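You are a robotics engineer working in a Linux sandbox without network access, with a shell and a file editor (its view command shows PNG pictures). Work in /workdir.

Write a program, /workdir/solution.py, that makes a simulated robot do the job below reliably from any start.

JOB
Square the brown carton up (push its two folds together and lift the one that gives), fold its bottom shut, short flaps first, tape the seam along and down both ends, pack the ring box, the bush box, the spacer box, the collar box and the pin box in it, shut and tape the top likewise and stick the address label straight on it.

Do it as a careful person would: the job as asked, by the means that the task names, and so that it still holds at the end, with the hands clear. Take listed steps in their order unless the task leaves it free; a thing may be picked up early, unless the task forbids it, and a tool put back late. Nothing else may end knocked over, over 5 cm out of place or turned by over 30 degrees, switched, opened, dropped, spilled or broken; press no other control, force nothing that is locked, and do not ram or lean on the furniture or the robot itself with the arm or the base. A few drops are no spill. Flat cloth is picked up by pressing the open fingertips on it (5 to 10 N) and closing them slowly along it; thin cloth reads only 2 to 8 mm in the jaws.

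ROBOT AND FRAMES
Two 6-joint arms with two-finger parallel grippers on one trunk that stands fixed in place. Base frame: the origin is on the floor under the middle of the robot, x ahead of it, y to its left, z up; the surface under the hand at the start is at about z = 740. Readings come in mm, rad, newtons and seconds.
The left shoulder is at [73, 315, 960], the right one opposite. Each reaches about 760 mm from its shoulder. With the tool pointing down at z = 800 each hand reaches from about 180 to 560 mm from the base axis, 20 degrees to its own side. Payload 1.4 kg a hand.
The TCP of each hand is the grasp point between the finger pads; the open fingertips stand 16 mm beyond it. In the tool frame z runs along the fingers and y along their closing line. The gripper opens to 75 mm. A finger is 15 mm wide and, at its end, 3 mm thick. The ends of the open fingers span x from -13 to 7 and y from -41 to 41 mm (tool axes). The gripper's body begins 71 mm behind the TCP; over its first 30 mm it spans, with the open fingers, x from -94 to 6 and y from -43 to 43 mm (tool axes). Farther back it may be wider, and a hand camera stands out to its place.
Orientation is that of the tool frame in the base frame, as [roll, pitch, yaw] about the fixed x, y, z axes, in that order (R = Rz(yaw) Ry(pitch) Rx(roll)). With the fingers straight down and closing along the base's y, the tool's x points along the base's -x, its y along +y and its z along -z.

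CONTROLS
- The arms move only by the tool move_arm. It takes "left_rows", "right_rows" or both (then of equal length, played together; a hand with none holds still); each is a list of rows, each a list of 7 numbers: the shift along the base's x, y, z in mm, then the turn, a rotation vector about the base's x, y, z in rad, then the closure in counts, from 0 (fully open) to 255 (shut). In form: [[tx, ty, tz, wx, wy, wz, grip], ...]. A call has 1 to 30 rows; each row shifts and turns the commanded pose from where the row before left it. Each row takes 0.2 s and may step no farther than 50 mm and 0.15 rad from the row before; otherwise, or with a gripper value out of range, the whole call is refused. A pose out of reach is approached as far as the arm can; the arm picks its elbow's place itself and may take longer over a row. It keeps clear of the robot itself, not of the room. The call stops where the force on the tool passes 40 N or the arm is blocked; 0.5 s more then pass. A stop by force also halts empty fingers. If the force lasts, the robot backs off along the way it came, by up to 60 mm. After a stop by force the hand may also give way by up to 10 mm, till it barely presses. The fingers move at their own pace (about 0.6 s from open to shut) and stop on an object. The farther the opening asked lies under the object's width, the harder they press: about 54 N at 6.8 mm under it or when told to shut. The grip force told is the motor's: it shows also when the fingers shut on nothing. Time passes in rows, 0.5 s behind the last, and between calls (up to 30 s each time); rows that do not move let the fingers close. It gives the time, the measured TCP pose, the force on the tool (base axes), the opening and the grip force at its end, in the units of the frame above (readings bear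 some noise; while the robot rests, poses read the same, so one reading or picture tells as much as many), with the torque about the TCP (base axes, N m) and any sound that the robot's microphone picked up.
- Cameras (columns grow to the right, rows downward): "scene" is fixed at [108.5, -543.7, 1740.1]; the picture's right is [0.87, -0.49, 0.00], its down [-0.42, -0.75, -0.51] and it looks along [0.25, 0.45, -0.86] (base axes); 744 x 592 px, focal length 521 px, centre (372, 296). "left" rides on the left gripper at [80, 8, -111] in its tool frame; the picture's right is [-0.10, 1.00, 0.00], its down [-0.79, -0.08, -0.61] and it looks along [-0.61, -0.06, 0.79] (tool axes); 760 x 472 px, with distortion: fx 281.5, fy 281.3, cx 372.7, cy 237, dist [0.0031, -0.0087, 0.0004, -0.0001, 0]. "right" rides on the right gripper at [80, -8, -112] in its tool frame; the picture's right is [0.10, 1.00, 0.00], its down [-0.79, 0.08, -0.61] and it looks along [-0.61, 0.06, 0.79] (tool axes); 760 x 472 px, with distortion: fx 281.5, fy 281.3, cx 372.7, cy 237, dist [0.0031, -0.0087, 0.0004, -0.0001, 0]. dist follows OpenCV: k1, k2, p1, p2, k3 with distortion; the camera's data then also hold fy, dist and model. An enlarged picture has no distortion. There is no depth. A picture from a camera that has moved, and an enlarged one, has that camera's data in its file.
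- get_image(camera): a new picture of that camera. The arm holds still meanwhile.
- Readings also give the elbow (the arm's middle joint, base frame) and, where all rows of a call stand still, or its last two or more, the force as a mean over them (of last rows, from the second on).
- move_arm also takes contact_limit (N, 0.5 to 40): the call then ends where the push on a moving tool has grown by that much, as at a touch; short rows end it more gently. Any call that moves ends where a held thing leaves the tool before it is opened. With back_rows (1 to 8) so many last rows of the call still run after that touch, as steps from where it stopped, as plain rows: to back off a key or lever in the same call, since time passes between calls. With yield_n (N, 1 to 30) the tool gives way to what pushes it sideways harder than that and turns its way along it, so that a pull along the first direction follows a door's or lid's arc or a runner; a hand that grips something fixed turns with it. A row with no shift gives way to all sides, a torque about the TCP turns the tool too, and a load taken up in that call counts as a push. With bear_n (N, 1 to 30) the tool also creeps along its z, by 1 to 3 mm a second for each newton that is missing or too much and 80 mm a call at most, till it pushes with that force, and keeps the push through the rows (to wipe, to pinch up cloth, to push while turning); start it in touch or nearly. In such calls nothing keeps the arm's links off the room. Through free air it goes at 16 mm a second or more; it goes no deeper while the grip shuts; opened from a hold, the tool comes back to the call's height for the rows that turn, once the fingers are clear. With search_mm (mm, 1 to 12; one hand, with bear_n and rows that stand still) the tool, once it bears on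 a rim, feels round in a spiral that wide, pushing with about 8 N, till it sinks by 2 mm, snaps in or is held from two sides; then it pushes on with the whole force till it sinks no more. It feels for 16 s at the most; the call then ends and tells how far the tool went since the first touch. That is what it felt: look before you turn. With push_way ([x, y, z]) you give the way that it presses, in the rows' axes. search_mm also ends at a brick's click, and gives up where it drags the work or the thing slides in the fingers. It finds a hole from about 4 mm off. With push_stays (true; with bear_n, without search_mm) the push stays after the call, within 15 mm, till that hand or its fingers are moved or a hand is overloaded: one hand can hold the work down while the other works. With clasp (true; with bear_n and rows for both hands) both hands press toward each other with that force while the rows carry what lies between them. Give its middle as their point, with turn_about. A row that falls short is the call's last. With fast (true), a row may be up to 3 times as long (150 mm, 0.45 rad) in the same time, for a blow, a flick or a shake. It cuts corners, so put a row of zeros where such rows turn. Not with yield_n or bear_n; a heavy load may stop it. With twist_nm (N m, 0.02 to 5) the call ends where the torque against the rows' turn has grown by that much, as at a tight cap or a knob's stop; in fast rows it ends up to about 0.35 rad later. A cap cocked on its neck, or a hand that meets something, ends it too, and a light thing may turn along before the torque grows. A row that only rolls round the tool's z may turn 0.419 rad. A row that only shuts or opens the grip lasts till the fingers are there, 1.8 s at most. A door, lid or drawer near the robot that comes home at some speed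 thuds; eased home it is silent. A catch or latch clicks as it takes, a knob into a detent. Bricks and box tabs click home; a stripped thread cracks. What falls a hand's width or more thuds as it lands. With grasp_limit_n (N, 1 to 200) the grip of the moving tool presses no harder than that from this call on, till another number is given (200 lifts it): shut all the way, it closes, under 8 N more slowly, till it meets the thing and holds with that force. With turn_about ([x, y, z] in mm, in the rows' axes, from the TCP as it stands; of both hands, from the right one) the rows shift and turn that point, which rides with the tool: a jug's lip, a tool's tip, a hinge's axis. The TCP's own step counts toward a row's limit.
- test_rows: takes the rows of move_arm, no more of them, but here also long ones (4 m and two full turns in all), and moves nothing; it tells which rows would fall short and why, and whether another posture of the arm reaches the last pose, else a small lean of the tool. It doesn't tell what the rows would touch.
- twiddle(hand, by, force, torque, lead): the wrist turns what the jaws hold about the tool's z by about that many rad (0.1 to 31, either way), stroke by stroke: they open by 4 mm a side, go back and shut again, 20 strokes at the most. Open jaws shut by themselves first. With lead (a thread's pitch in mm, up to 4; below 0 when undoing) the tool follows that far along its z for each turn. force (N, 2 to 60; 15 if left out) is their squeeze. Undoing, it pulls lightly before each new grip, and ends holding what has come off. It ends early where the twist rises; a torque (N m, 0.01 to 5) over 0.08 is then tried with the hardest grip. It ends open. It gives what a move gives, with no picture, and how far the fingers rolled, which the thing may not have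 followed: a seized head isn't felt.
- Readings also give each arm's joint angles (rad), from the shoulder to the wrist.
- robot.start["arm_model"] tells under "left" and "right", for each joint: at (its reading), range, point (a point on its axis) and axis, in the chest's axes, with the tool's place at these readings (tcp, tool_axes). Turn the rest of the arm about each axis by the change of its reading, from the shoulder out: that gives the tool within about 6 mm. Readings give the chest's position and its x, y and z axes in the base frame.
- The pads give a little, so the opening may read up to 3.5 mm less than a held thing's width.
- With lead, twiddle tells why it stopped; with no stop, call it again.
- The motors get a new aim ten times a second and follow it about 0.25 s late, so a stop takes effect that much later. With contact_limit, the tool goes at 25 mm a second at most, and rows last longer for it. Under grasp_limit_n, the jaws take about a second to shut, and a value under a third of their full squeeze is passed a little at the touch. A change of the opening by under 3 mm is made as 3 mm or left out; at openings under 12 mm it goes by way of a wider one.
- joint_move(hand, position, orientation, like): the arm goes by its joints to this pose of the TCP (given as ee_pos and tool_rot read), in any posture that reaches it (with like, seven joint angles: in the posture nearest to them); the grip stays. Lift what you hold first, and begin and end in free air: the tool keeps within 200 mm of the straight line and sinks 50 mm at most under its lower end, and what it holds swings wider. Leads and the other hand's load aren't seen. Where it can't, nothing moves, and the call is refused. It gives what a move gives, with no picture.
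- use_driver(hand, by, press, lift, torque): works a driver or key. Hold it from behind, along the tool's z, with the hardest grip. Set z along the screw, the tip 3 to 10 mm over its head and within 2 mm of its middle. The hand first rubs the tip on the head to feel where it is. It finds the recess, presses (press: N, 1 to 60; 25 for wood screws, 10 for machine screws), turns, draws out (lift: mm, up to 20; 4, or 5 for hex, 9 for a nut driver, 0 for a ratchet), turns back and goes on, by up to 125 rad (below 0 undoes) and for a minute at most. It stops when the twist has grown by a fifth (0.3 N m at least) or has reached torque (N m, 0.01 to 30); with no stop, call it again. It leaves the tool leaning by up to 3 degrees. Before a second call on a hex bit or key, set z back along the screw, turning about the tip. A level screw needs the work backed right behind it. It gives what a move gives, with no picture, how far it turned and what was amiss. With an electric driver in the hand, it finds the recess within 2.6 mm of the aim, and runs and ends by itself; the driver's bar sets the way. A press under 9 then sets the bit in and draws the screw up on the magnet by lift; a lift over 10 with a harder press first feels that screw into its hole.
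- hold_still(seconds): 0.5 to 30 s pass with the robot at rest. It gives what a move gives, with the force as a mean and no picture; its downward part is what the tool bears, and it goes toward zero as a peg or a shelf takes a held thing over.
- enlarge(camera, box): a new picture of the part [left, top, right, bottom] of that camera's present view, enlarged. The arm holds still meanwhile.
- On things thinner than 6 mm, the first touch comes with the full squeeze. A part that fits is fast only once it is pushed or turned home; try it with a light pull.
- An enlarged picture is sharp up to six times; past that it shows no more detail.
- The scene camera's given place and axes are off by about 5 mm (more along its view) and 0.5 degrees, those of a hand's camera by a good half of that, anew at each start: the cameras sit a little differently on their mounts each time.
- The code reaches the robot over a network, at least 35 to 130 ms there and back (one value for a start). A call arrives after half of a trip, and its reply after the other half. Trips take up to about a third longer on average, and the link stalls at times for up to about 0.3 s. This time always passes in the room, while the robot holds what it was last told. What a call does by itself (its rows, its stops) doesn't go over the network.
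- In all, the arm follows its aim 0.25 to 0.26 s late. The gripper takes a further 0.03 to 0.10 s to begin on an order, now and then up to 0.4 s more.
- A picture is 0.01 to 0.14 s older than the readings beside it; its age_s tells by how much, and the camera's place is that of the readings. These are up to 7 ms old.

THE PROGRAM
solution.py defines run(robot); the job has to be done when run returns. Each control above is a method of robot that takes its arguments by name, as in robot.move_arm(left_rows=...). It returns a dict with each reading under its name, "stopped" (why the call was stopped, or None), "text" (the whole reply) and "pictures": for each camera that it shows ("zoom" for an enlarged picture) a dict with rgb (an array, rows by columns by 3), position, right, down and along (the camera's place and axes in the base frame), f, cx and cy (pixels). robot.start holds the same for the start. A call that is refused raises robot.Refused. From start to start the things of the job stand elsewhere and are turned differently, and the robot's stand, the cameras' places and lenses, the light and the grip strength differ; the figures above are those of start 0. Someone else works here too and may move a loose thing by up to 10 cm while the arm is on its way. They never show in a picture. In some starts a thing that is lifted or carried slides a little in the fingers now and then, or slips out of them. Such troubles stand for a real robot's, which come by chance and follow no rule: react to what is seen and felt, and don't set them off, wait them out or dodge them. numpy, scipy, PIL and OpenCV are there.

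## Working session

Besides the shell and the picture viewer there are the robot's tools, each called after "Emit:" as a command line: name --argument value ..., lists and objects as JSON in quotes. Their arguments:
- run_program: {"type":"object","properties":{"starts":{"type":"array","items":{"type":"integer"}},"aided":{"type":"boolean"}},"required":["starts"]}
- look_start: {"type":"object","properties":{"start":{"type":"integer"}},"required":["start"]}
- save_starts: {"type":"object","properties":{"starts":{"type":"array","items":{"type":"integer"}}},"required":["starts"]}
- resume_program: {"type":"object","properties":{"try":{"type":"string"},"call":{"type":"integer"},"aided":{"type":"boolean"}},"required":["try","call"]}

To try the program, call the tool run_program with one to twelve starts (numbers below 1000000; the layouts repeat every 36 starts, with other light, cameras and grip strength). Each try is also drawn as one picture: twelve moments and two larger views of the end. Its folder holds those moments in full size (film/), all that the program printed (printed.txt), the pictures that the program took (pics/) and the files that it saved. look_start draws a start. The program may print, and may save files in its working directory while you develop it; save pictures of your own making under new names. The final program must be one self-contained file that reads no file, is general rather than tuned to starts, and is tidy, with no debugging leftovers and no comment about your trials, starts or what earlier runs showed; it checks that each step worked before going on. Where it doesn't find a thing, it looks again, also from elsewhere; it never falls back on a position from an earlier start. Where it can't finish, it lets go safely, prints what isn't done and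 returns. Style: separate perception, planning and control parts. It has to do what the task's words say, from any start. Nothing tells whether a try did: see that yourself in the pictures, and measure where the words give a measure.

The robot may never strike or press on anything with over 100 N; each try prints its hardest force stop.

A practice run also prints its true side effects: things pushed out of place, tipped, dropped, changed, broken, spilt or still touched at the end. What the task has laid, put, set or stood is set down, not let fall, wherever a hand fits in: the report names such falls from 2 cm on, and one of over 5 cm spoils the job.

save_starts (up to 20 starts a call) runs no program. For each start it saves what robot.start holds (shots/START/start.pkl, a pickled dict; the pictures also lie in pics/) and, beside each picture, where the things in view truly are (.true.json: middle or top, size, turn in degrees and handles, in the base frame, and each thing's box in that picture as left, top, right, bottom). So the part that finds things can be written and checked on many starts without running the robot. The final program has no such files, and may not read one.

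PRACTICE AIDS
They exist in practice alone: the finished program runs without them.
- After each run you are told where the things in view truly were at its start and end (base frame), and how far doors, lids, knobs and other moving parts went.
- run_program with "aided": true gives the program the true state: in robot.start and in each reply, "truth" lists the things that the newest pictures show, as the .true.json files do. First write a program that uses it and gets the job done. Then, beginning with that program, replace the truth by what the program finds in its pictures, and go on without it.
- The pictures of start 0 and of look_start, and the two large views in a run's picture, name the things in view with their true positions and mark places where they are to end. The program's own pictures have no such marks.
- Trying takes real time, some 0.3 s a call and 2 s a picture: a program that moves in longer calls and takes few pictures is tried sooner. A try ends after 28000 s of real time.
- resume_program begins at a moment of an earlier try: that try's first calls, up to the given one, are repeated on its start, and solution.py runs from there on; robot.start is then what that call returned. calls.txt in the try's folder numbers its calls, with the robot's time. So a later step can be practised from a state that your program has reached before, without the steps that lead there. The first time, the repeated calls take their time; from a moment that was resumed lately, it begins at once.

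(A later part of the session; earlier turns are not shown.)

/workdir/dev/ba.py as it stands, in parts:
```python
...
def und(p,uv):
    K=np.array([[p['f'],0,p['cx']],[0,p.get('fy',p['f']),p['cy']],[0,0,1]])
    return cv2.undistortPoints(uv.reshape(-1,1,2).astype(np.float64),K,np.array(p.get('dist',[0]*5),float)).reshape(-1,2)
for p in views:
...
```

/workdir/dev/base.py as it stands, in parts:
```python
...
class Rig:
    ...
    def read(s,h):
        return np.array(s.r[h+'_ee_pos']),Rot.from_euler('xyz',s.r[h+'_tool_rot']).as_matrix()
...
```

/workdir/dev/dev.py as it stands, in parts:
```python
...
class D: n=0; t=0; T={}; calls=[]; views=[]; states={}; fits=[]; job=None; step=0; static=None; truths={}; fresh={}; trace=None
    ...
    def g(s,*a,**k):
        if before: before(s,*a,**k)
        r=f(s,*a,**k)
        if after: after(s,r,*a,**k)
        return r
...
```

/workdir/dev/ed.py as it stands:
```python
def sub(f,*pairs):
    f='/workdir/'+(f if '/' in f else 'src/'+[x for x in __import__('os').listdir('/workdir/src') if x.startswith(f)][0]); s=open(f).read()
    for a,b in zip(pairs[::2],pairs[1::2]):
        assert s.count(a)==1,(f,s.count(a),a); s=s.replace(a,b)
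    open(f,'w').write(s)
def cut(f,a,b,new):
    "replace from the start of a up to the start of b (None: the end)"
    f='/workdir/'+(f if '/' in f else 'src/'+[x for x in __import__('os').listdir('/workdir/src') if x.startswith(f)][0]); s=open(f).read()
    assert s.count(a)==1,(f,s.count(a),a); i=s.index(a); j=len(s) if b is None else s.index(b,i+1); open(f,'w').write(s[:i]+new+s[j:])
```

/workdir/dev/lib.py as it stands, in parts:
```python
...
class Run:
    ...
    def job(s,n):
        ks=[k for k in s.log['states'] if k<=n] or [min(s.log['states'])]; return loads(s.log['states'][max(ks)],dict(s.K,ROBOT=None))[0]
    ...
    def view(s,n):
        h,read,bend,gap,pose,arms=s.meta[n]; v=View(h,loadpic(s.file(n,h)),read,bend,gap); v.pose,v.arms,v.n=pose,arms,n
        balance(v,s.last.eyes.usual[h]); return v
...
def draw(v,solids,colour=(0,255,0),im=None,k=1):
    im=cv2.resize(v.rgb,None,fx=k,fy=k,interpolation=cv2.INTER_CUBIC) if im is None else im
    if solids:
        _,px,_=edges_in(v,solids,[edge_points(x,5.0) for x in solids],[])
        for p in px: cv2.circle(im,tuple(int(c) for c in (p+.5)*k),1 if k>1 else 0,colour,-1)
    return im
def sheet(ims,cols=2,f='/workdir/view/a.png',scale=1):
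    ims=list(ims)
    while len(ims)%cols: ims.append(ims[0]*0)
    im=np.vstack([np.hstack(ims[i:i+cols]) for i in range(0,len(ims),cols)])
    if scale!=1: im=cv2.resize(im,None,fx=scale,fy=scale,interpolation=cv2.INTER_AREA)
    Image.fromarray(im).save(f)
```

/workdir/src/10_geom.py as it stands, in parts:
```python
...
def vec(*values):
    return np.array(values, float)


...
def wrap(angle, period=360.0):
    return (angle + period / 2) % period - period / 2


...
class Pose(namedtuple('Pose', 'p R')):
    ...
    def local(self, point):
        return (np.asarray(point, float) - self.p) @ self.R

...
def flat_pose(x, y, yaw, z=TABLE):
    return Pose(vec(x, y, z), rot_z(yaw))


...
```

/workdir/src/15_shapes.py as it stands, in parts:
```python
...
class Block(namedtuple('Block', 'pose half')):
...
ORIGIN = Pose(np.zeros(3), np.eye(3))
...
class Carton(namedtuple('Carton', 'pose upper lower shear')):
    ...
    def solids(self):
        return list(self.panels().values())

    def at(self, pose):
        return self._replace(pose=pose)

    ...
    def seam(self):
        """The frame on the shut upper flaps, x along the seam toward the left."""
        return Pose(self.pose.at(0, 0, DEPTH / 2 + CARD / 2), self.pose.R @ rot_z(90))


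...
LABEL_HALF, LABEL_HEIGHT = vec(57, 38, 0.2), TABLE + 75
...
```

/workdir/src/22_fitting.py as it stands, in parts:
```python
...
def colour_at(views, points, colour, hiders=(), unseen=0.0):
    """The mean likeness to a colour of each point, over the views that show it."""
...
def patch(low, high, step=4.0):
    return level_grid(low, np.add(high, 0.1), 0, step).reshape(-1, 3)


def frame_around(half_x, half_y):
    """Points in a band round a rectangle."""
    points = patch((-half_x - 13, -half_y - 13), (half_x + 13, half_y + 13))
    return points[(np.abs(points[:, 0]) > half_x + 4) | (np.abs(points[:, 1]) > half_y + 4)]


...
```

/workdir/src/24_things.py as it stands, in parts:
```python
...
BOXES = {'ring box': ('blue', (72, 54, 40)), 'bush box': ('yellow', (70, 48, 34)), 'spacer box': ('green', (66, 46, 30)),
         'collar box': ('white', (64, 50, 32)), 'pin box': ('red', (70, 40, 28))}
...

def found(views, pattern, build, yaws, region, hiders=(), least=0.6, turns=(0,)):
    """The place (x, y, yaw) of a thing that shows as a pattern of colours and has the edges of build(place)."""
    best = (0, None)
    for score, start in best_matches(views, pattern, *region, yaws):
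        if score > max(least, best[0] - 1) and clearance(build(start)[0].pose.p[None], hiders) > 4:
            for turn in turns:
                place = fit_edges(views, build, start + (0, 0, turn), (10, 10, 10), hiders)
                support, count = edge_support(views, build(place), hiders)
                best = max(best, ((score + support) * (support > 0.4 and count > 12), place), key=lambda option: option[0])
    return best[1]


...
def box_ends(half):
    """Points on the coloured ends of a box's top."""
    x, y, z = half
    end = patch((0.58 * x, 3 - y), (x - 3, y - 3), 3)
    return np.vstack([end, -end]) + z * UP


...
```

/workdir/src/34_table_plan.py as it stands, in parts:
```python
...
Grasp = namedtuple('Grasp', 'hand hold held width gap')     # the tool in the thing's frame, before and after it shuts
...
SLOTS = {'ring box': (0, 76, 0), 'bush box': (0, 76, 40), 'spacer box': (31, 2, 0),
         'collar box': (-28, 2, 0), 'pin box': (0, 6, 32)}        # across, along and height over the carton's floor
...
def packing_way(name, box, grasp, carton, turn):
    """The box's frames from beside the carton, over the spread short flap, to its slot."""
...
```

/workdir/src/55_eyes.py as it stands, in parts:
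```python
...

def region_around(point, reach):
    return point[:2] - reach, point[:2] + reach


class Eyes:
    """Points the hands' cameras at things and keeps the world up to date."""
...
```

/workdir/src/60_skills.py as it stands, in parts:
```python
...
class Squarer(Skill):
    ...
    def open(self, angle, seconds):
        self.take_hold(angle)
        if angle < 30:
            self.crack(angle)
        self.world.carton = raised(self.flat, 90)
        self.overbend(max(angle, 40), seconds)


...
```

```bash
cd /workdir && sed 's/np.float64//g' runs/090_start1/trace.txt | cut -c1-150 | grep -v "\[[0-9]\.[0-9] 0\. \]\|\[ 0\.  -[24]"
```

```text
 668     0s == 12 tape the top
 672  1221s carton [452.2 -89.4  33.5] z 794 up 1.00 shear -0.8 l=88 r=89 n=46 f=46 fit 0.94 moved [-0.1 -0.5 -0.5] err [-0.4  1.6  1.8] | bb=90 lb=90
 677  1232s red tape gun [ 408.2 -425.2  769. ] -88 err [4. 3. 0.] 1.1 tilt 0
 677  1232s > pick right lean 0 gap 50 [ 408.2 -425.2  769. ]/-88  4.0 [ 425.9 -524.8  769. ]
 682  1244s    gap 21.8
 682  1244s > first_end
 687  1255s PRINT tape the top: the tape gun has shifted in the fingers
 687  1255s > recover
 687  1255s > put right lean 0 gap 50 [ 410. -420.  769.]/-90
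 700  1278s carton [451.7 -89.6  33.5] z 794 up 1.00 shear -1.2 l=87 r=89 n=47 f=45 fit 0.91 moved [-0.4 -0.2  0.1] err [-0.8  1.4  2.3] | lb=90 rb=90
 705  1288s red tape gun [ 411.  -449.4  769. ] -84 err [3.6 2.7 0. ] 1.2 tilt 0
 710  1297s red tape gun [ 411.1 -453.3  769. ] -85 err [ 2.5 -1.6  0. ] 0.4 tilt 0
 710  1297s > pick right lean 0 gap 50 [ 411.1 -453.3  769. ]/-85  4.0 [ 434.6 -551.7  769. ]
 715  1306s    gap 21.8
 715  1306s > put right lean 0 gap 50 [ 410. -420.  769.]/-90
 728  1329s red tape gun [ 412.2 -413.8  769. ] -90 err [3.8 3.9 0. ] 0.2 tilt 0
 728  1329s > pick right lean 0 gap 50 [ 412.2 -413.8  769. ]/-90  4.0 [ 426.5 -513.9  769. ]
 733  1340s    gap 21.8
 733  1340s > first_end
 738  1350s hold [45.6 -0.   0. ] -0.6 true tilt 91
 743  1358s   ! heard: rip
 745  1361s   ! heard: snap, rip, rip
 745  1361s    roll (-134.7, -8, -15.0) ((7.15), 0) [-133.     1.5  -16.5]
 746  1363s    roll (-137.7, -8, -15.0)  [-135.6    3.9  -14.2]
 747  1364s > hold_flaps
 755  1378s > along_seam
 756  1380s    roll (-98, 20, -15.0)  [-99.6  -1.3  17.9]
 758  1382s   ! heard: rip
 759  1384s    roll (-100, 12, -12) [ 0.  -6.5] [-99.5  -0.1   9.1]
 760  1386s   ! heard: rip
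 760  1386s    roll (-40, 12, -10) (0.5, -6.5) [-42.6  -0.4   9.2]
 763  1399s   ! heard: rip, rip, rip, rip
 764  1400s    roll (113, 12, 30) (0.5, -6.5) [114.2   2.    8.2]
 764  1400s > second_end
 765  1405s    roll (146, -14, 62.0)  [146.    0.3 -18.1]
 769  1418s   test every row is in reach
 770  1420s    roll (138, -14, 62.0)  [136.3   0.2 -14.8]
 771  1421s    roll (134.7, -14, 62.0) [-2.3  0. ] [136.2   0.6 -16.1]
 772  1422s    roll (134.7, -14, 62.0) [-4.2  0. ] [133.2   0.8 -17.6]
 773  1423s   ! heard: rip
 773  1423s    roll (134.7, -14, 62.0) [-6.5  0. ] [134.1   0.9 -16.7]
 774  1426s   ! heard: rip, snap, rip
 774  1426s    roll (134.7, -57.0, 62.0) (-6.5, 0) [133.    2.6 -57.8]
 775  1427s    roll (140.7, -57.0, 62.0)  [136.5   1.9 -57.5]
 779  1443s   ! heard: snap
 779  1443s    roll (200, 60, 45)  [201.7  -0.1  55.5]
 779  1443s > put right lean 0 gap 50 [ 410. -420.  769.]/-90
 791  1464s carton [452.8 -89.8  33.6] z 794 up 1.00 shear -1.1 l=90 r=91 n=76 f=87 fit 0.92 moved [ 1.  -0.2  0.1] err [0.2 1.2 2. ] | bb=90 rb=90 bt
 791  1464s    tape share 1.00
 791  1464s    tape share 1.00
 794  1468s    tape share 1.00
 794  1468s == 13 stick the label on
 799  1479s address label [648.7 276.4 815. ] 1 err [-2.7 -1.8  0. ] -0.5 tilt 0
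 799  1479s > peel
 808  1498s > bring
 814  1508s > stick
 842  1553s carton [452.1 -87.7  33. ] z 793 up 1.00 shear 0.1 l=90 r=90 n=90 f=90 fit 0.82 moved [-0.7  2.1 -0.6] err [0.5 2.8 1.3] | bb=90 rb=90 bt=
 842  1553s == 14 put the tape gun back
 849  1572s red tape gun [ 409.6 -419.6  769. ] -90 err [3.4 3.1 0. ] 1.2 tilt 0
 849  1572s > pick right lean 0 gap 50 [ 409.6 -419.6  769. ]/-90  4.0 [ 424.1 -519.7  769. ]
 856  1584s    gap 21.8
 856  1584s > put right lean 0 gap 50 [ 469.3 -331.6  769. ]/15
 863  1596s   ! right hand out of reach, approached as far as the arm can: row 1 (row 1: the arm can't take that pose from this posture; short by 0.0 
 867  1600s red tape gun [ 470.1 -332.7  769. ] 14 err [-1.4  2.3  0. ] -0.1 tilt 0
 867  1600s > recover
 870  1606s PRINT All done.
```

View /workdir/runs/090_start1/film.png

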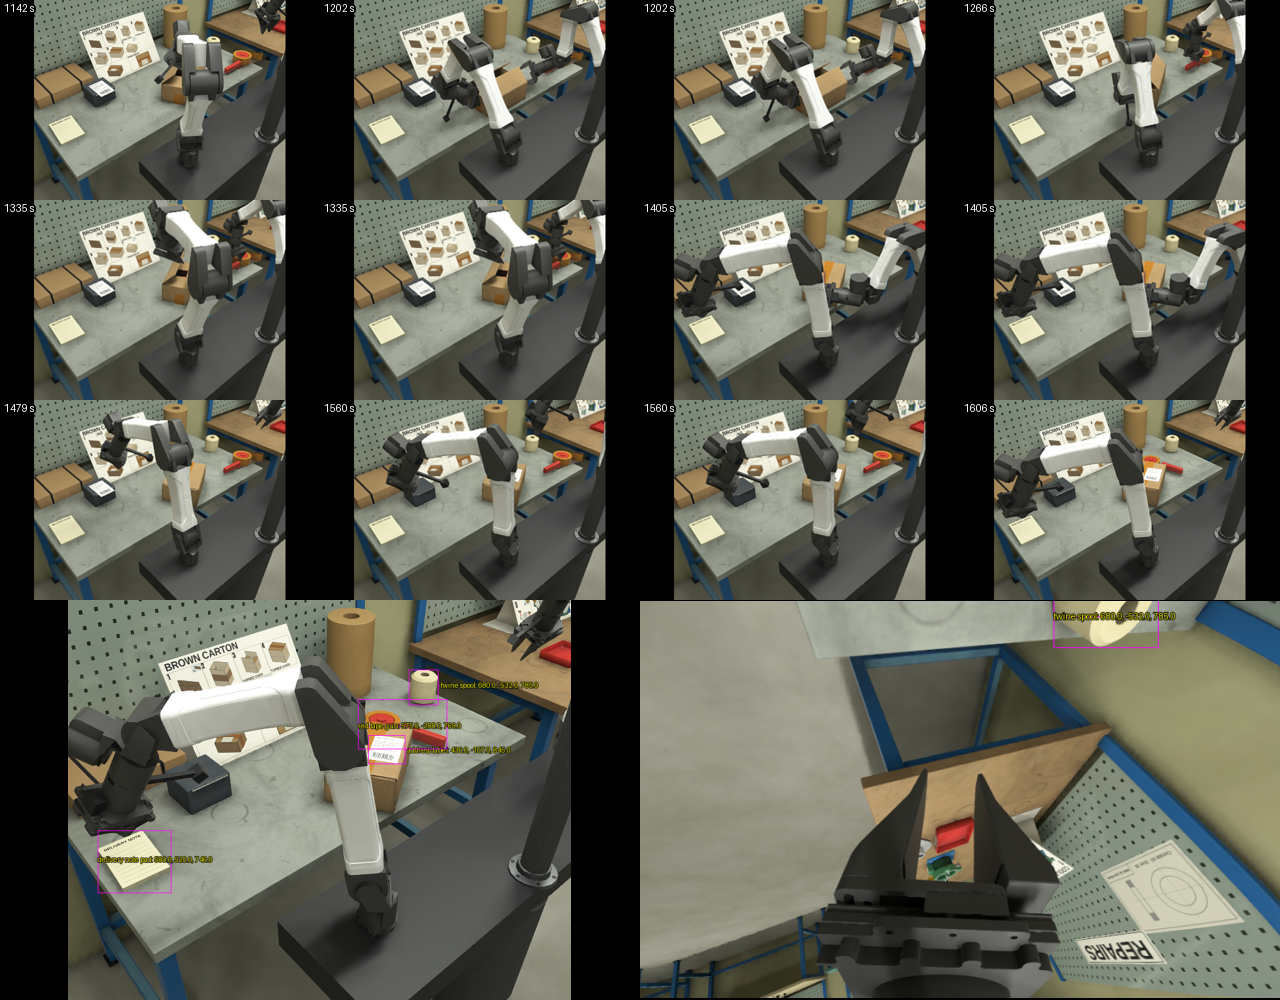

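```bash
cd /workdir && python3 - <<'E'
exec(open('dev/lib.py').read())
r=Run('090_start1')
for n,T in r.truths.items():
    t=T.get('twine spool'); g=T.get('red tape gun'); l=T.get('address label')
    print(n,t and t['centre'][:2],g and (g['centre'],g['tilt']),l and (l['centre'],l['yaw'],l['tilt']),end=' | ')
print(); print(r.calls[863][2]['text'][:600]); print(r.calls[862][2]['right_joint angles'],r.calls[863][2]['right_joint angles'])
ns=sorted(r.meta); print(ns)
sheet([r.view(n).rgb for n in (813,814,841,842)],scale=0.8)
E
```

```text
671 None None ([664.0, 286.0, 815.0], -88.0, 0) | 672 None None ([664.0, 286.0, 815.0], -88.0, 0) | 677 [660.0, -520.0] ([444.0, -515.0, 769.0], 0) ([664.0, 286.0, 815.0], -88.0, 0) | 687 [673.0, -515.0] ([672.0, -305.0, 932.0], 113) ([664.0, 286.0, 815.0], -88.0, 0) | 699 None None ([664.0, 286.0, 815.0], -88.0, 0) | 700 None None ([664.0, 286.0, 815.0], -88.0, 0) | 705 [680.0, -532.0] ([454.0, -537.0, 769.0], 0) ([664.0, 286.0, 815.0], -88.0, 0) | 710 [680.0, -532.0] ([454.0, -537.0, 769.0], 0) ([664.0, 286.0, 815.0], -88.0, 0) | 728 [680.0, -532.0] ([445.0, -505.0, 769.0], 0) ([664.0, 286.0, 815.0], -88.0, 0) | 738 [680.0, -532.0] ([631.0, -332.0, 936.0], 91) ([664.0, 286.0, 815.0], -88.0, 0) | 790 None ([443.0, -510.0, 769.0], 0) ([664.0, 286.0, 815.0], -88.0, 0) | 791 None ([443.0, -510.0, 769.0], 0) ([664.0, 286.0, 815.0], -88.0, 0) | 794 [680.0, -532.0] ([443.0, -510.0, 769.0], 0) ([664.0, 286.0, 815.0], -88.0, 0) | 799 [680.0, -532.0] ([443.0, -510.0, 769.0], 0) ([664.0, 286.0, 815.0], -88.0, 0) | 813 [680.0, -532.0] ([443.0, -510.0, 769.0], 0) ([433.0, -103.0, 906.0], -146.0, 35) | 814 [680.0, -532.0] ([443.0, -510.0, 769.0], 0) ([433.0, -103.0, 906.0], -146.0, 35) | 841 None None ([436.0, -107.0, 845.0], -146.0, 0) | 842 None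 None ([436.0, -107.0, 845.0], -146.0, 0) | 849 [680.0, -532.0] ([443.0, -510.0, 769.0], 0) ([436.0, -107.0, 845.0], -146.0, 0) | 867 [680.0, -532.0] ([575.0, -288.0, 769.0], 0) ([436.0, -107.0, 845.0], -146.0, 0) | 
time_s: 1595.9
left_ee_pos: [384.9, 577.8, 1003.8]
left_tool_rot: [-2.677, 0.337, -1.369]
left_force: [-2.7, -3.9, -2.6]
left_mean force: [-3.75, -3.7, -2.09]
left_moment: [0.06, -0.06, -0.1]
left_finger_gap: 10.4
left_grasp_force: 0.1
left_joint angles: [-0.789, 0.183, 0.0, 1.621, 0.771, 1.569, 0.906]
left_elbow: [107.9, 347.9, 1220.1]
right_ee_pos: [503.9, -328.7, 774.0]
right_tool_rot: [-3.122, 0.104, -2.869]
right_force: [2.8, 0.2, 0.9]
right_mean force: [1.7, -0.12, -0.01]
right_moment: [0.01, 0.02, 0.03]
right_finger_gap: 31.8
right_grasp_force: 0.1
right_joint angles: [-0.038, 0.922, 0.
[-0.038, 0.925, 0.0, 1.302, 0.819, 1.559, -0.309] [-0.038, 0.922, 0.0, 1.306, 0.81, 1.559, -0.309]
[671, 672, 677, 687, 699, 700, 705, 710, 728, 738, 790, 791, 794, 799, 813, 814, 841, 842, 849, 867]
```

View /workdir/view/a.png

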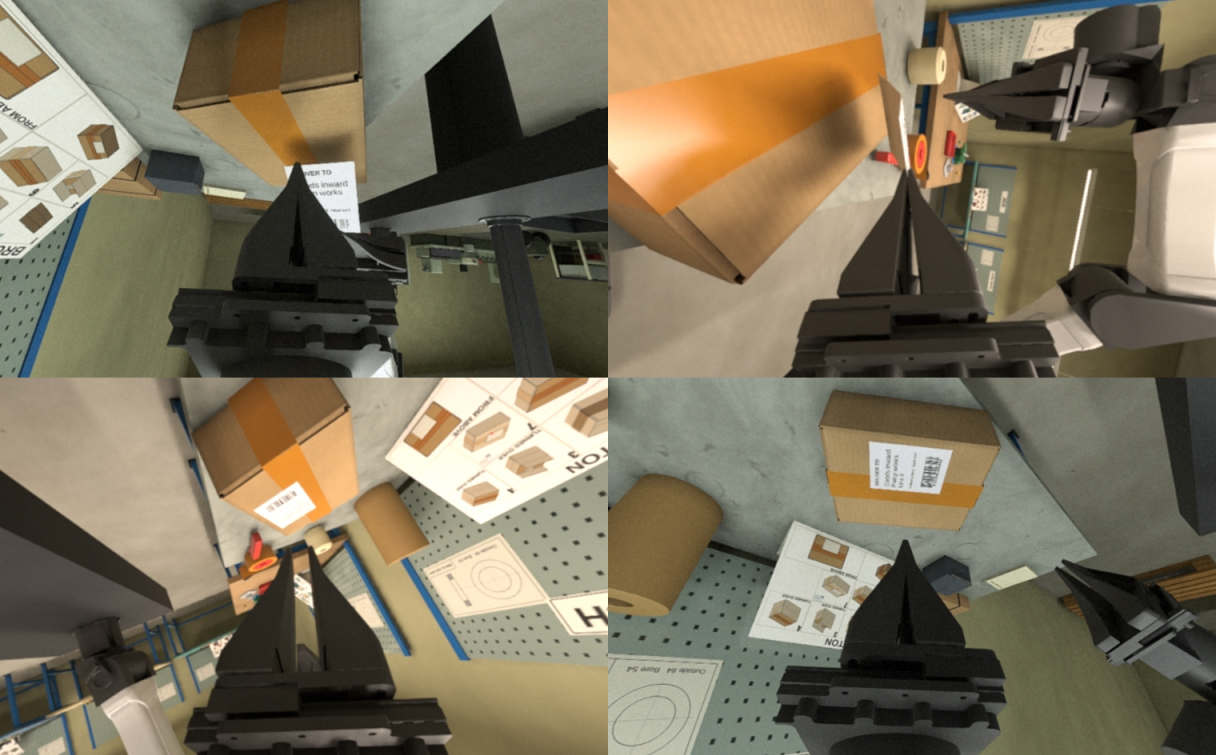

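```bash
cd /workdir && python3 - <<'E'
exec(open('dev/lib.py').read())
r=Run('090_start1'); t=r.calls[863][2]['text']; print(t[t.index('out of reach')-30:][:420])
for n in range(677,688):
    c=r.calls.get(n)
    if c: print(n,c[1],c[2]['time_s'],c[2].get('right_ee_pos'),c[2].get('right_force'),c[2].get('right_finger_gap'),c[2].get('right_grasp_force'))
r=Run('087_start1')
for n in range(623,636):
    c=r.calls.get(n)
    if c: print(n,c[1],c[2]['time_s'],c[2].get('right_ee_pos'),c[2].get('right_force'),c[2].get('right_finger_gap'))
E
sed -n '/^def plan_way/,/^def lookout/p' src/30_plan.py | head -70
```

```text
0, -309.3, 1120.0]
right hand out of reach, approached as far as the arm can: row 1 (row 1: the arm can't take that pose from this posture; short by 0.0 mm and 0.07 rad)
right joints allow a turn about the tool's z of: [2.443, -1.745]
chest position: [0.3, -0.0, 960.2]
chest axes: [[1.0, 0.0, 0.0], [0.0, 1.0, 0.0], [0.0, 0.0, 1.0]]
stops so far: 1, the hardest at 40 N
def plan_way(body, goal, solids, wanted=28.0):
    """Postures from the body's to the goal posture that keep clear of the solids, or None."""
    hand, start, on_tool = body.hand, body.q, body_points(body)
    ends = [(q, room_at(hand, q, on_tool, solids) - 2) for q in (start, goal)]

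    def free(q):
        needed = min([wanted] + [room + 0.08 * joint_span(q, end) for end, room in ends])
        return room_at(hand, q, on_tool, solids) >= needed

    def passable(q0, q1):
        line = joint_line(q0, q1)
        return all(free(q) for q in line[2::5] + [q for i, q in enumerate(line) if i % 5 != 2])

    if passable(start, goal):
        return [goal]
    dice = np.random.default_rng(0)
    trees = [[(start, [start])], [(goal, [goal])]]
    for attempt in range(900):
        grown, other = trees[attempt % 2], trees[1 - attempt % 2]
        spread = 0.4 + attempt / 150
        q = start + (goal - start) * dice.uniform(-0.1, 1.1) if attempt % 4 < 2 else grown[dice.integers(len(grown))][0]
        q = q + spread * (dice.normal(size=6) * vec(12, 14, 16, 18, 10, 10) - vec(0, 10, 0, 0, 0, 0))
        q = np.clip(q, np.maximum(LIMITS[:, 0] + 8, vec(-80, -25, 35, -90, 0, -120)), LIMITS[:, 1] - 8)
        near, trail = min(grown, key=lambda node: joint_span(node[0], q))
        if not free(q) or not passable(near, q):
            continue
        grown.append((q, trail + [q]))
        for end, rest in sorted(other, key=lambda node: joint_span(node[0], q))[:2]:
            if passable(q, end):
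                way = trail + [q] + rest[::-1]
                return shortened(way[::-1] if attempt % 2 else way, passable)[1:]
    return None


def shortened(way, passable):
    """The way with its corners cut wherever that is passable."""
    for _ in range(2):
        way = [q for a, b in zip(way, way[1:]) for q in (a, (a + b) / 2)] + way[-1:]
        out, i = way[:1], 0
        while i < len(way) - 1:
            i = next(j for j in range(len(way) - 1, i, -1) if j == i + 1 or passable(way[i], way[j]))
            out.append(way[i])
        way = out[::-1]
    return way


class Sweep(namedtuple('Sweep', 'spare points')):
    """The space that a step takes, and the least room (mm) that the robot itself leaves for it."""

    def __or__(self, other):
        return Sweep(min(self.spare, other.spare), np.vstack([self.points, other.points]))

    def room(self, solids):
        return min(self.spare, clearance(self.points, solids))


def sweep(solids=(), on_tool=None, **poses):
    """The sweep of the solids and of the hands at their poses."""
    on_tool = hand_points(20) if on_tool is None else on_tool
    room, points = math.inf, [solid.points(22.0) for solid in solids]
    for hand, line in poses.items():
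        for pose in line:
            q, spare = solve_arm(hand, pose)
            room = min(room, 2.5 * spare, clearance(pose.at(on_tool), SHOULDERS))
            points.append(arm_points(hand, q, on_tool))
    return Sweep(room, np.vstack(points))


def best_of(options, judge, enough):
    """The option (cost, choice) for which judge(choice), up to enough, is most above the cost; and that judgement."""Traceback (most recent call last):
  File "<stdin>", line 5, in <module>
KeyError: 'time_s'
```

```bash
cd /workdir && python3 - <<'E'
exec(open('dev/lib.py').read())
for name,lo,hi in (('090_start1',679,686),('090_start1',730,737),('087_start1',626,633),('086_start1',626,633)):
    r=Run(name); print(name)
    for n in range(lo,hi):
        c=r.calls.get(n)
        if c and 'time_s' in c[2]: print(' ',n,c[2]['time_s'],*[c[2].get('right_'+k) for k in ('ee_pos','force','moment','finger_gap','grasp_force')])
E
```

```text
090_start1
  679 1239.7 [425.3, -474.3, 797.8] [0.7, -1.2, 3.2] [0.07, 0.07, -0.08] 50.0 0.1
  680 1241.0 [426.2, -473.9, 771.6] [0.2, 0.2, 2.7] [-0.04, 0.09, -0.08] 50.0 0.2
  681 1242.4 [426.6, -474.2, 771.4] [2.0, 0.0, 3.1] [0.09, 0.32, -0.11] 21.8 56.8
  682 1244.0 [427.2, -470.1, 828.1] [-1.2, 0.6, -8.4] [0.24, -0.03, -0.04] 21.8 57.2
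  683 1244.8 [426.0, -469.7, 828.5] [-0.9, -0.1, -8.3] [0.26, -0.02, -0.05] 21.8 56.7
  684 1252.0 [627.5, -373.5, 1197.5] [-9.4, 3.2, -6.0] [-0.05, 0.44, -0.11] 21.5 57.0
  685 1254.2 [618.1, -335.4, 993.4] [-0.2, -0.9, -1.4] [-0.27, 0.05, 0.09] 21.8 57.4
090_start1
  730 1336.0 [428.0, -462.5, 797.9] [0.0, 0.2, 2.7] [0.08, 0.07, -0.06] 50.0 0.2
  731 1337.4 [428.7, -462.2, 772.1] [-0.3, -1.0, 3.6] [0.02, 0.07, 0.04] 50.0 0.1
  732 1338.7 [428.8, -462.0, 771.5] [-1.3, -0.9, 4.8] [0.1, 0.29, 0.03] 21.8 57.0
  733 1340.3 [428.8, -459.8, 829.1] [-0.3, -0.9, -8.7] [0.27, -0.08, 0.04] 21.8 57.2
  734 1341.1 [427.9, -459.9, 829.2] [0.1, -1.2, -7.6] [0.29, -0.03, 0.03] 21.8 57.3
  735 1348.2 [624.2, -354.1, 1006.7] [0.3, -1.0, -0.5] [-0.02, 0.1, -0.09] 21.8 56.4
  736 1349.2 [620.2, -336.2, 995.4] [0.6, -0.2, 0.4] [0.0, 0.11, -0.1] 21.8 56.7
087_start1
  626 1151.6 [425.7, -470.8, 794.9] [5.4, -3.9, -2.4] [-0.05, 0.05, 0.04] 50.0 0.0
  627 1153.0 [427.0, -473.8, 771.2] [0.0, -0.2, 3.0] [0.04, 0.04, -0.02] 50.0 0.0
  628 1154.5 [427.5, -473.6, 771.1] [-1.1, 0.3, 3.9] [0.14, 0.21, 0.03] 21.8 57.0
  629 1156.1 [432.5, -480.8, 838.0] [-0.9, 0.7, -6.5] [0.09, 0.0, 0.03] 21.8 57.1
  630 1157.0 [432.3, -480.4, 838.1] [1.3, -0.2, -7.3] [0.07, 0.0, 0.02] 21.8 57.4
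  631 1164.5 [626.3, -367.2, 1050.1] [1.0, -1.2, -0.3] [-0.03, 0.3, -0.06] 21.8 56.8
  632 1166.2 [611.2, -340.9, 992.1] [0.4, -0.7, 1.0] [-0.13, 0.2, -0.09] 21.8 56.7
086_start1
  626 1151.6 [424.4, -472.5, 793.9] [4.6, -2.5, -2.1] [0.11, 0.01, 0.09] 50.0 0.1
  627 1153.0 [425.2, -473.3, 770.4] [-2.1, -0.1, 3.4] [0.04, 0.04, 0.09] 50.0 0.1
  628 1154.5 [425.8, -473.3, 770.3] [-4.0, 0.3, 3.6] [0.15, -0.06, 0.15] 21.8 57.3
  629 1156.1 [427.0, -471.8, 828.2] [-1.9, 0.2, -8.8] [0.24, -0.01, 0.03] 21.8 56.8
  630 1157.0 [426.2, -471.5, 829.0] [-1.1, 0.2, -9.2] [0.29, -0.04, 0.01] 21.8 57.2
  631 1164.2 [626.6, -368.1, 1054.6] [0.4, -0.6, 0.9] [0.1, 0.18, -0.11] 21.8 57.1
  632 1166.0 [611.9, -340.8, 996.5] [-0.1, -1.6, 0.2] [-0.06, 0.04, -0.07] 21.8 56.7
```

```bash
cd /workdir && sed -n '/^def find_label/,/^def find_relief/p' src/24_things.py | head -50; sed -n '/^def feeder_solids/,/^$/p' src/15_shapes.py; grep -n "LABEL" src/*.py | head; sed -n '/^def packing_way/,/^def gun_grasp/p' src/34_table_plan.py | head -60
```

```text
def find_label(views, region=BENCH):
    """The frame of the label on its feeder, x away from its free end."""
    sides = patch((-25, 44), (75, 54))
    pattern = [(LABEL_HEIGHT, 'white', 0.8, patch((-52, -34), (52, 34))),
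               (LABEL_HEIGHT, 'dark', 0.5, np.vstack([sides, sides * (1, -1, 1), patch((63, -50), (80, 50))]))]
    place = found(views, pattern, lambda place: [Block(flat_pose(*place, LABEL_HEIGHT), LABEL_HALF)],
                  np.arange(-90, 90, 4.0), region)
    return None if place is None else flat_pose(*place, LABEL_HEIGHT)


def table_edge(views, hiders, middle, way, length, reach):
    """The line (a point, and its yaw) near middle and about along way where the table's colour ends most clearly."""
    across = np.cross(UP, way)
    steps, offsets = np.arange(-length / 2, length / 2, 8.0), np.arange(-reach - 50, reach + 51, 2.0)
    points = middle + steps[:, None, None] * way + offsets[:, None] * across
    total, count = 0, 1.0
    for view in views:
        pixels = view.project(points)
        shown = view.shows(pixels) & ~hidden(view.pose.p, points, view.arms + hiders)
        tints, both = sample(view.tints, pixels) * (2, 2, 1), (shown[:, 4:] & shown[:, :-4])[..., None]
        total, count = total + both * np.clip(tints[:, 4:] - tints[:, :-4], -0.15, 0.15), count + both
    change, rows = total / count, np.arange(len(steps))[:, None]
    columns = np.flatnonzero(np.abs(offsets[2:-2]) <= reach)
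    options = []
    for turn in np.arange(-4, 4.1, 0.2):
        line = change[rows, columns + np.rint(steps * sin(turn) / 2).astype(int)[:, None]]
        parts = sum(np.linalg.norm(part.sum(axis=0), axis=-1) ** 0.5 for part in np.array_split(line, 6))
        options.append((parts.max(), offsets[2:-2][columns[parts.argmax()]], turn))
    _, offset, turn = max(options)
    return middle + offset * across, turn


def find_table(views, known):
    """The table's top as a thin block."""
    hiders = [solid._replace(half=solid.half + 8) for solid in known + STAND if isinstance(solid, Block)]
    front, yaw = table_edge(views, hiders, vec(240, 0, TABLE), vec(0, 1, 0), 1040, 140)
    frame = Pose(front, rot_z(yaw))
    left, right = (frame.local(table_edge(views, hiders, frame.at(190, y, 0), frame.R[:, 0], 340, 120)[0])[1]
                   for y in (600, -600))
    return block(frame, (0, right, -30), (900, left, 0))


def on_table(table, points):
    """How far within the table's edges the points lie."""
    return (table.half - np.abs(table.pose.local(points)))[..., :2].min(axis=-1)


def find_relief(views, sights, table, known):
def feeder_solids(label):
    return [block(label, (-35, -60, -75), (86, 60, 0)), block(label, (-57, -38, -1), (57, 38, 1))]

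src/15_shapes.py:238:LABEL_HALF, LABEL_HEIGHT = vec(57, 38, 0.2), TABLE + 75
src/24_things.py:92:    pattern = [(LABEL_HEIGHT, 'white', 0.8, patch((-52, -34), (52, 34))),
src/24_things.py:93:               (LABEL_HEIGHT, 'dark', 0.5, np.vstack([sides, sides * (1, -1, 1), patch((63, -50), (80, 50))]))]
src/24_things.py:94:    place = found(views, pattern, lambda place: [Block(flat_pose(*place, LABEL_HEIGHT), LABEL_HALF)],
src/24_things.py:96:    return None if place is None else flat_pose(*place, LABEL_HEIGHT)
def packing_way(name, box, grasp, carton, turn):
    """The box's frames from beside the carton, over the spread short flap, to its slot."""
    across, along, height = SLOTS[name]
    side, top = SIDE[grasp.hand], height + 2 * box.half[2] - (DEPTH - 2 * CARD) + 2
    tops = ((0, side * 225, 98), (0, side * 150, 95), (0.3 * across, along, 58), (0.4 * across, along, max(18, top + 40)),
            (across, along, min(top + 45, max(-10, top + 20))), (across, along, top))
    return [carton.rim @ Pose(vec(x, y, z - box.half[2]), rot_z(turn)) for x, y, z in tops]


def best_packing(name, box, carton, solids):
    """The grasp and the box's way into the carton, or twice None."""
    walls = carton.solids()

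    def room(choice):
        grasp, turn = choice
        line = [frame @ grasp.hold for frame in packing_way(name, box, grasp, carton, turn)]
        spare = margin(grasp.hand, line)
        if spare < 0:
            return 2.5 * spare - 20
        taken = sweep(on_tool=hand_points(grasp.width + 4), **{grasp.hand: line})
        return min(taken.room(solids), 3 * clearance(taken.points, walls) + 6, 1.5 * grasp_room(grasp, box.pose, solids + walls))

    options = [(cost, (grasp, turn)) for cost, grasp in box_grasps(box) for turn in (90, -90) if abs(grasp.hold.R[1, 1]) > 0.9]
    (grasp, turn), worth = best_of(options, room, 18)
    return (grasp, packing_way(name, box, grasp, carton, turn)) if worth > 0 else (None, None)


def best_grasp(box, solids):
    """The grasp of a box that has most room, and that room."""
    grasp, worth = best_of(box_grasps(box, True), lambda grasp: 2 * grasp_room(grasp, box.pose, solids), 24)
    return grasp, worth / 2


def best_parking(box, grasp, table, solids, busy):
    """A frame for the grasped box on the table that is out of the way of the busy points."""
    grasp = grasp._replace(hold=grasp.held, gap=grasp.width + 12)
    side, height, options = SIDE[grasp.hand], TABLE + box.half[2], []
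    for x, y in product(range(200, 600, 14), range(230, 680, 14)):
        middle = vec(x, side * y, height)
        if on_table(table, middle) > 35 and clearance(middle[None], solids) > 25 and np.linalg.norm(busy - middle, axis=1).min() > 35:
            cost = norm(middle - box.pose.p) / 200 + abs(math.hypot(x - 60, y - 300) - 330) / 50
            options += [(cost + abs(wrap(yaw - box.pose.yaw)) / 100, flat_pose(x, side * y, yaw, height)) for yaw in range(0, 360, 30)]

    def room(pose):
        there = box._replace(pose=pose)
        points = there.points()
        least = min(on_table(table, points).min() + 5, there.distance(busy).min() - BERTH, clearance(points, solids))
        if least < 0:
            return least - 20
        return min(least + 6, grasp_room(grasp, pose, solids), max(grasp_room(other, pose, solids) for other in upright_grasps(there)))

    pose, worth = best_of(options, room, 22) if options else (None, -1)
    if worth < 0:
        raise Trouble('no free place for the box')
    return pose


def upright_grasps(box):
    return [grasp for cost, grasp in box_grasps(box) if cost < 0.6]
```

```bash
cd /workdir && python3 - <<'E'
exec(open('dev/ed.py').read())
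sub('55','''def region_around(point, reach):
    return point[:2] - reach, point[:2] + reach


''','')
sub('24','''def found(views,''','''def region_around(point, reach):
    return point[:2] - reach, point[:2] + reach


def found(views,''','''def table_edge(views''','''def find_stuck_label(views, carton):
    """The frame of the label on the carton's top."""
    top = carton.seam.p[2]
    pattern = [(top, 'white', 1.0, patch((-52, -34), (52, 34))), (top, 'white', -0.5, frame_around(57, 38))]
    place = found(views, pattern, lambda place: [Block(flat_pose(*place, top), LABEL_HALF)], np.arange(-90, 90, 4.0),
                  region_around(carton.seam.p, 90), least=0.4)
    return None if place is None else flat_pose(*place, top)


def table_edge(views''')
exec(open('dev/lib.py').read())
r=Run('090_start1'); c=r.last.world.carton
for ns in ([841,842],[841],[842],[790,791]):
    l=find_stuck_label([r.view(n) for n in ns],c); print(ns,l and (c.seam.local(l.p),wrap(l.yaw-c.seam.yaw,180)))
r=Run('082_start1'); L=open(r.dir+'/trace.txt').read().split('\n'); ns=sorted(r.meta); ims=[]
for name in SLOTS:
    n0=int([l for l in L if '== ' in l and name in l][0].split()[0]); n1=min(int(l.split()[0]) for l in L if '> pack' in l and int(l.split()[0])>n0)
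    n=min(k for k in ns if k>n1); j=r.job(n1); c=j.world.carton; half=vec(*BOXES[name][1])/2; g=Grasp('left',0,0,0,0)
    pose=packing_way(name,Block(ORIGIN,half),g,c,90)[-1]; V=[r.view(k) for k in ns if n<=k<n+8]
    print(name,n,len(V),[round(float(colour_at(v,pose.at(box_ends(half)),BOXES[name][0],c.solids(),-1.0).mean()),2) for v in [[v] for v in V]+[V]])
    ims.append(draw(V[0],[Block(pose,half)]))
sheet(ims,3,scale=0.55)
E
```

```text
[841, 842] (array([-1.7, 37.4, -0.2]), 0.5254454786044391)
[841] (array([-1.2, 37.2, -0.2]), 0.7635441171421462)
[842] (array([-1.7, 37.4, -0.2]), 0.4102240909537045)
[790, 791] None
ring box 427 3 [0.35, 0.45, 0.34, 0.64]
bush box 457 3 [0.53, 0.96, 0.78, 0.79]
spacer box 487 3 [0.17, 0.18, 0.75, 0.36]
collar box 516 3 [0.22, -0.62, -0.62, 0.26]
pin box 558 3 [0.83, 0.38, 0.96, 0.87]
```

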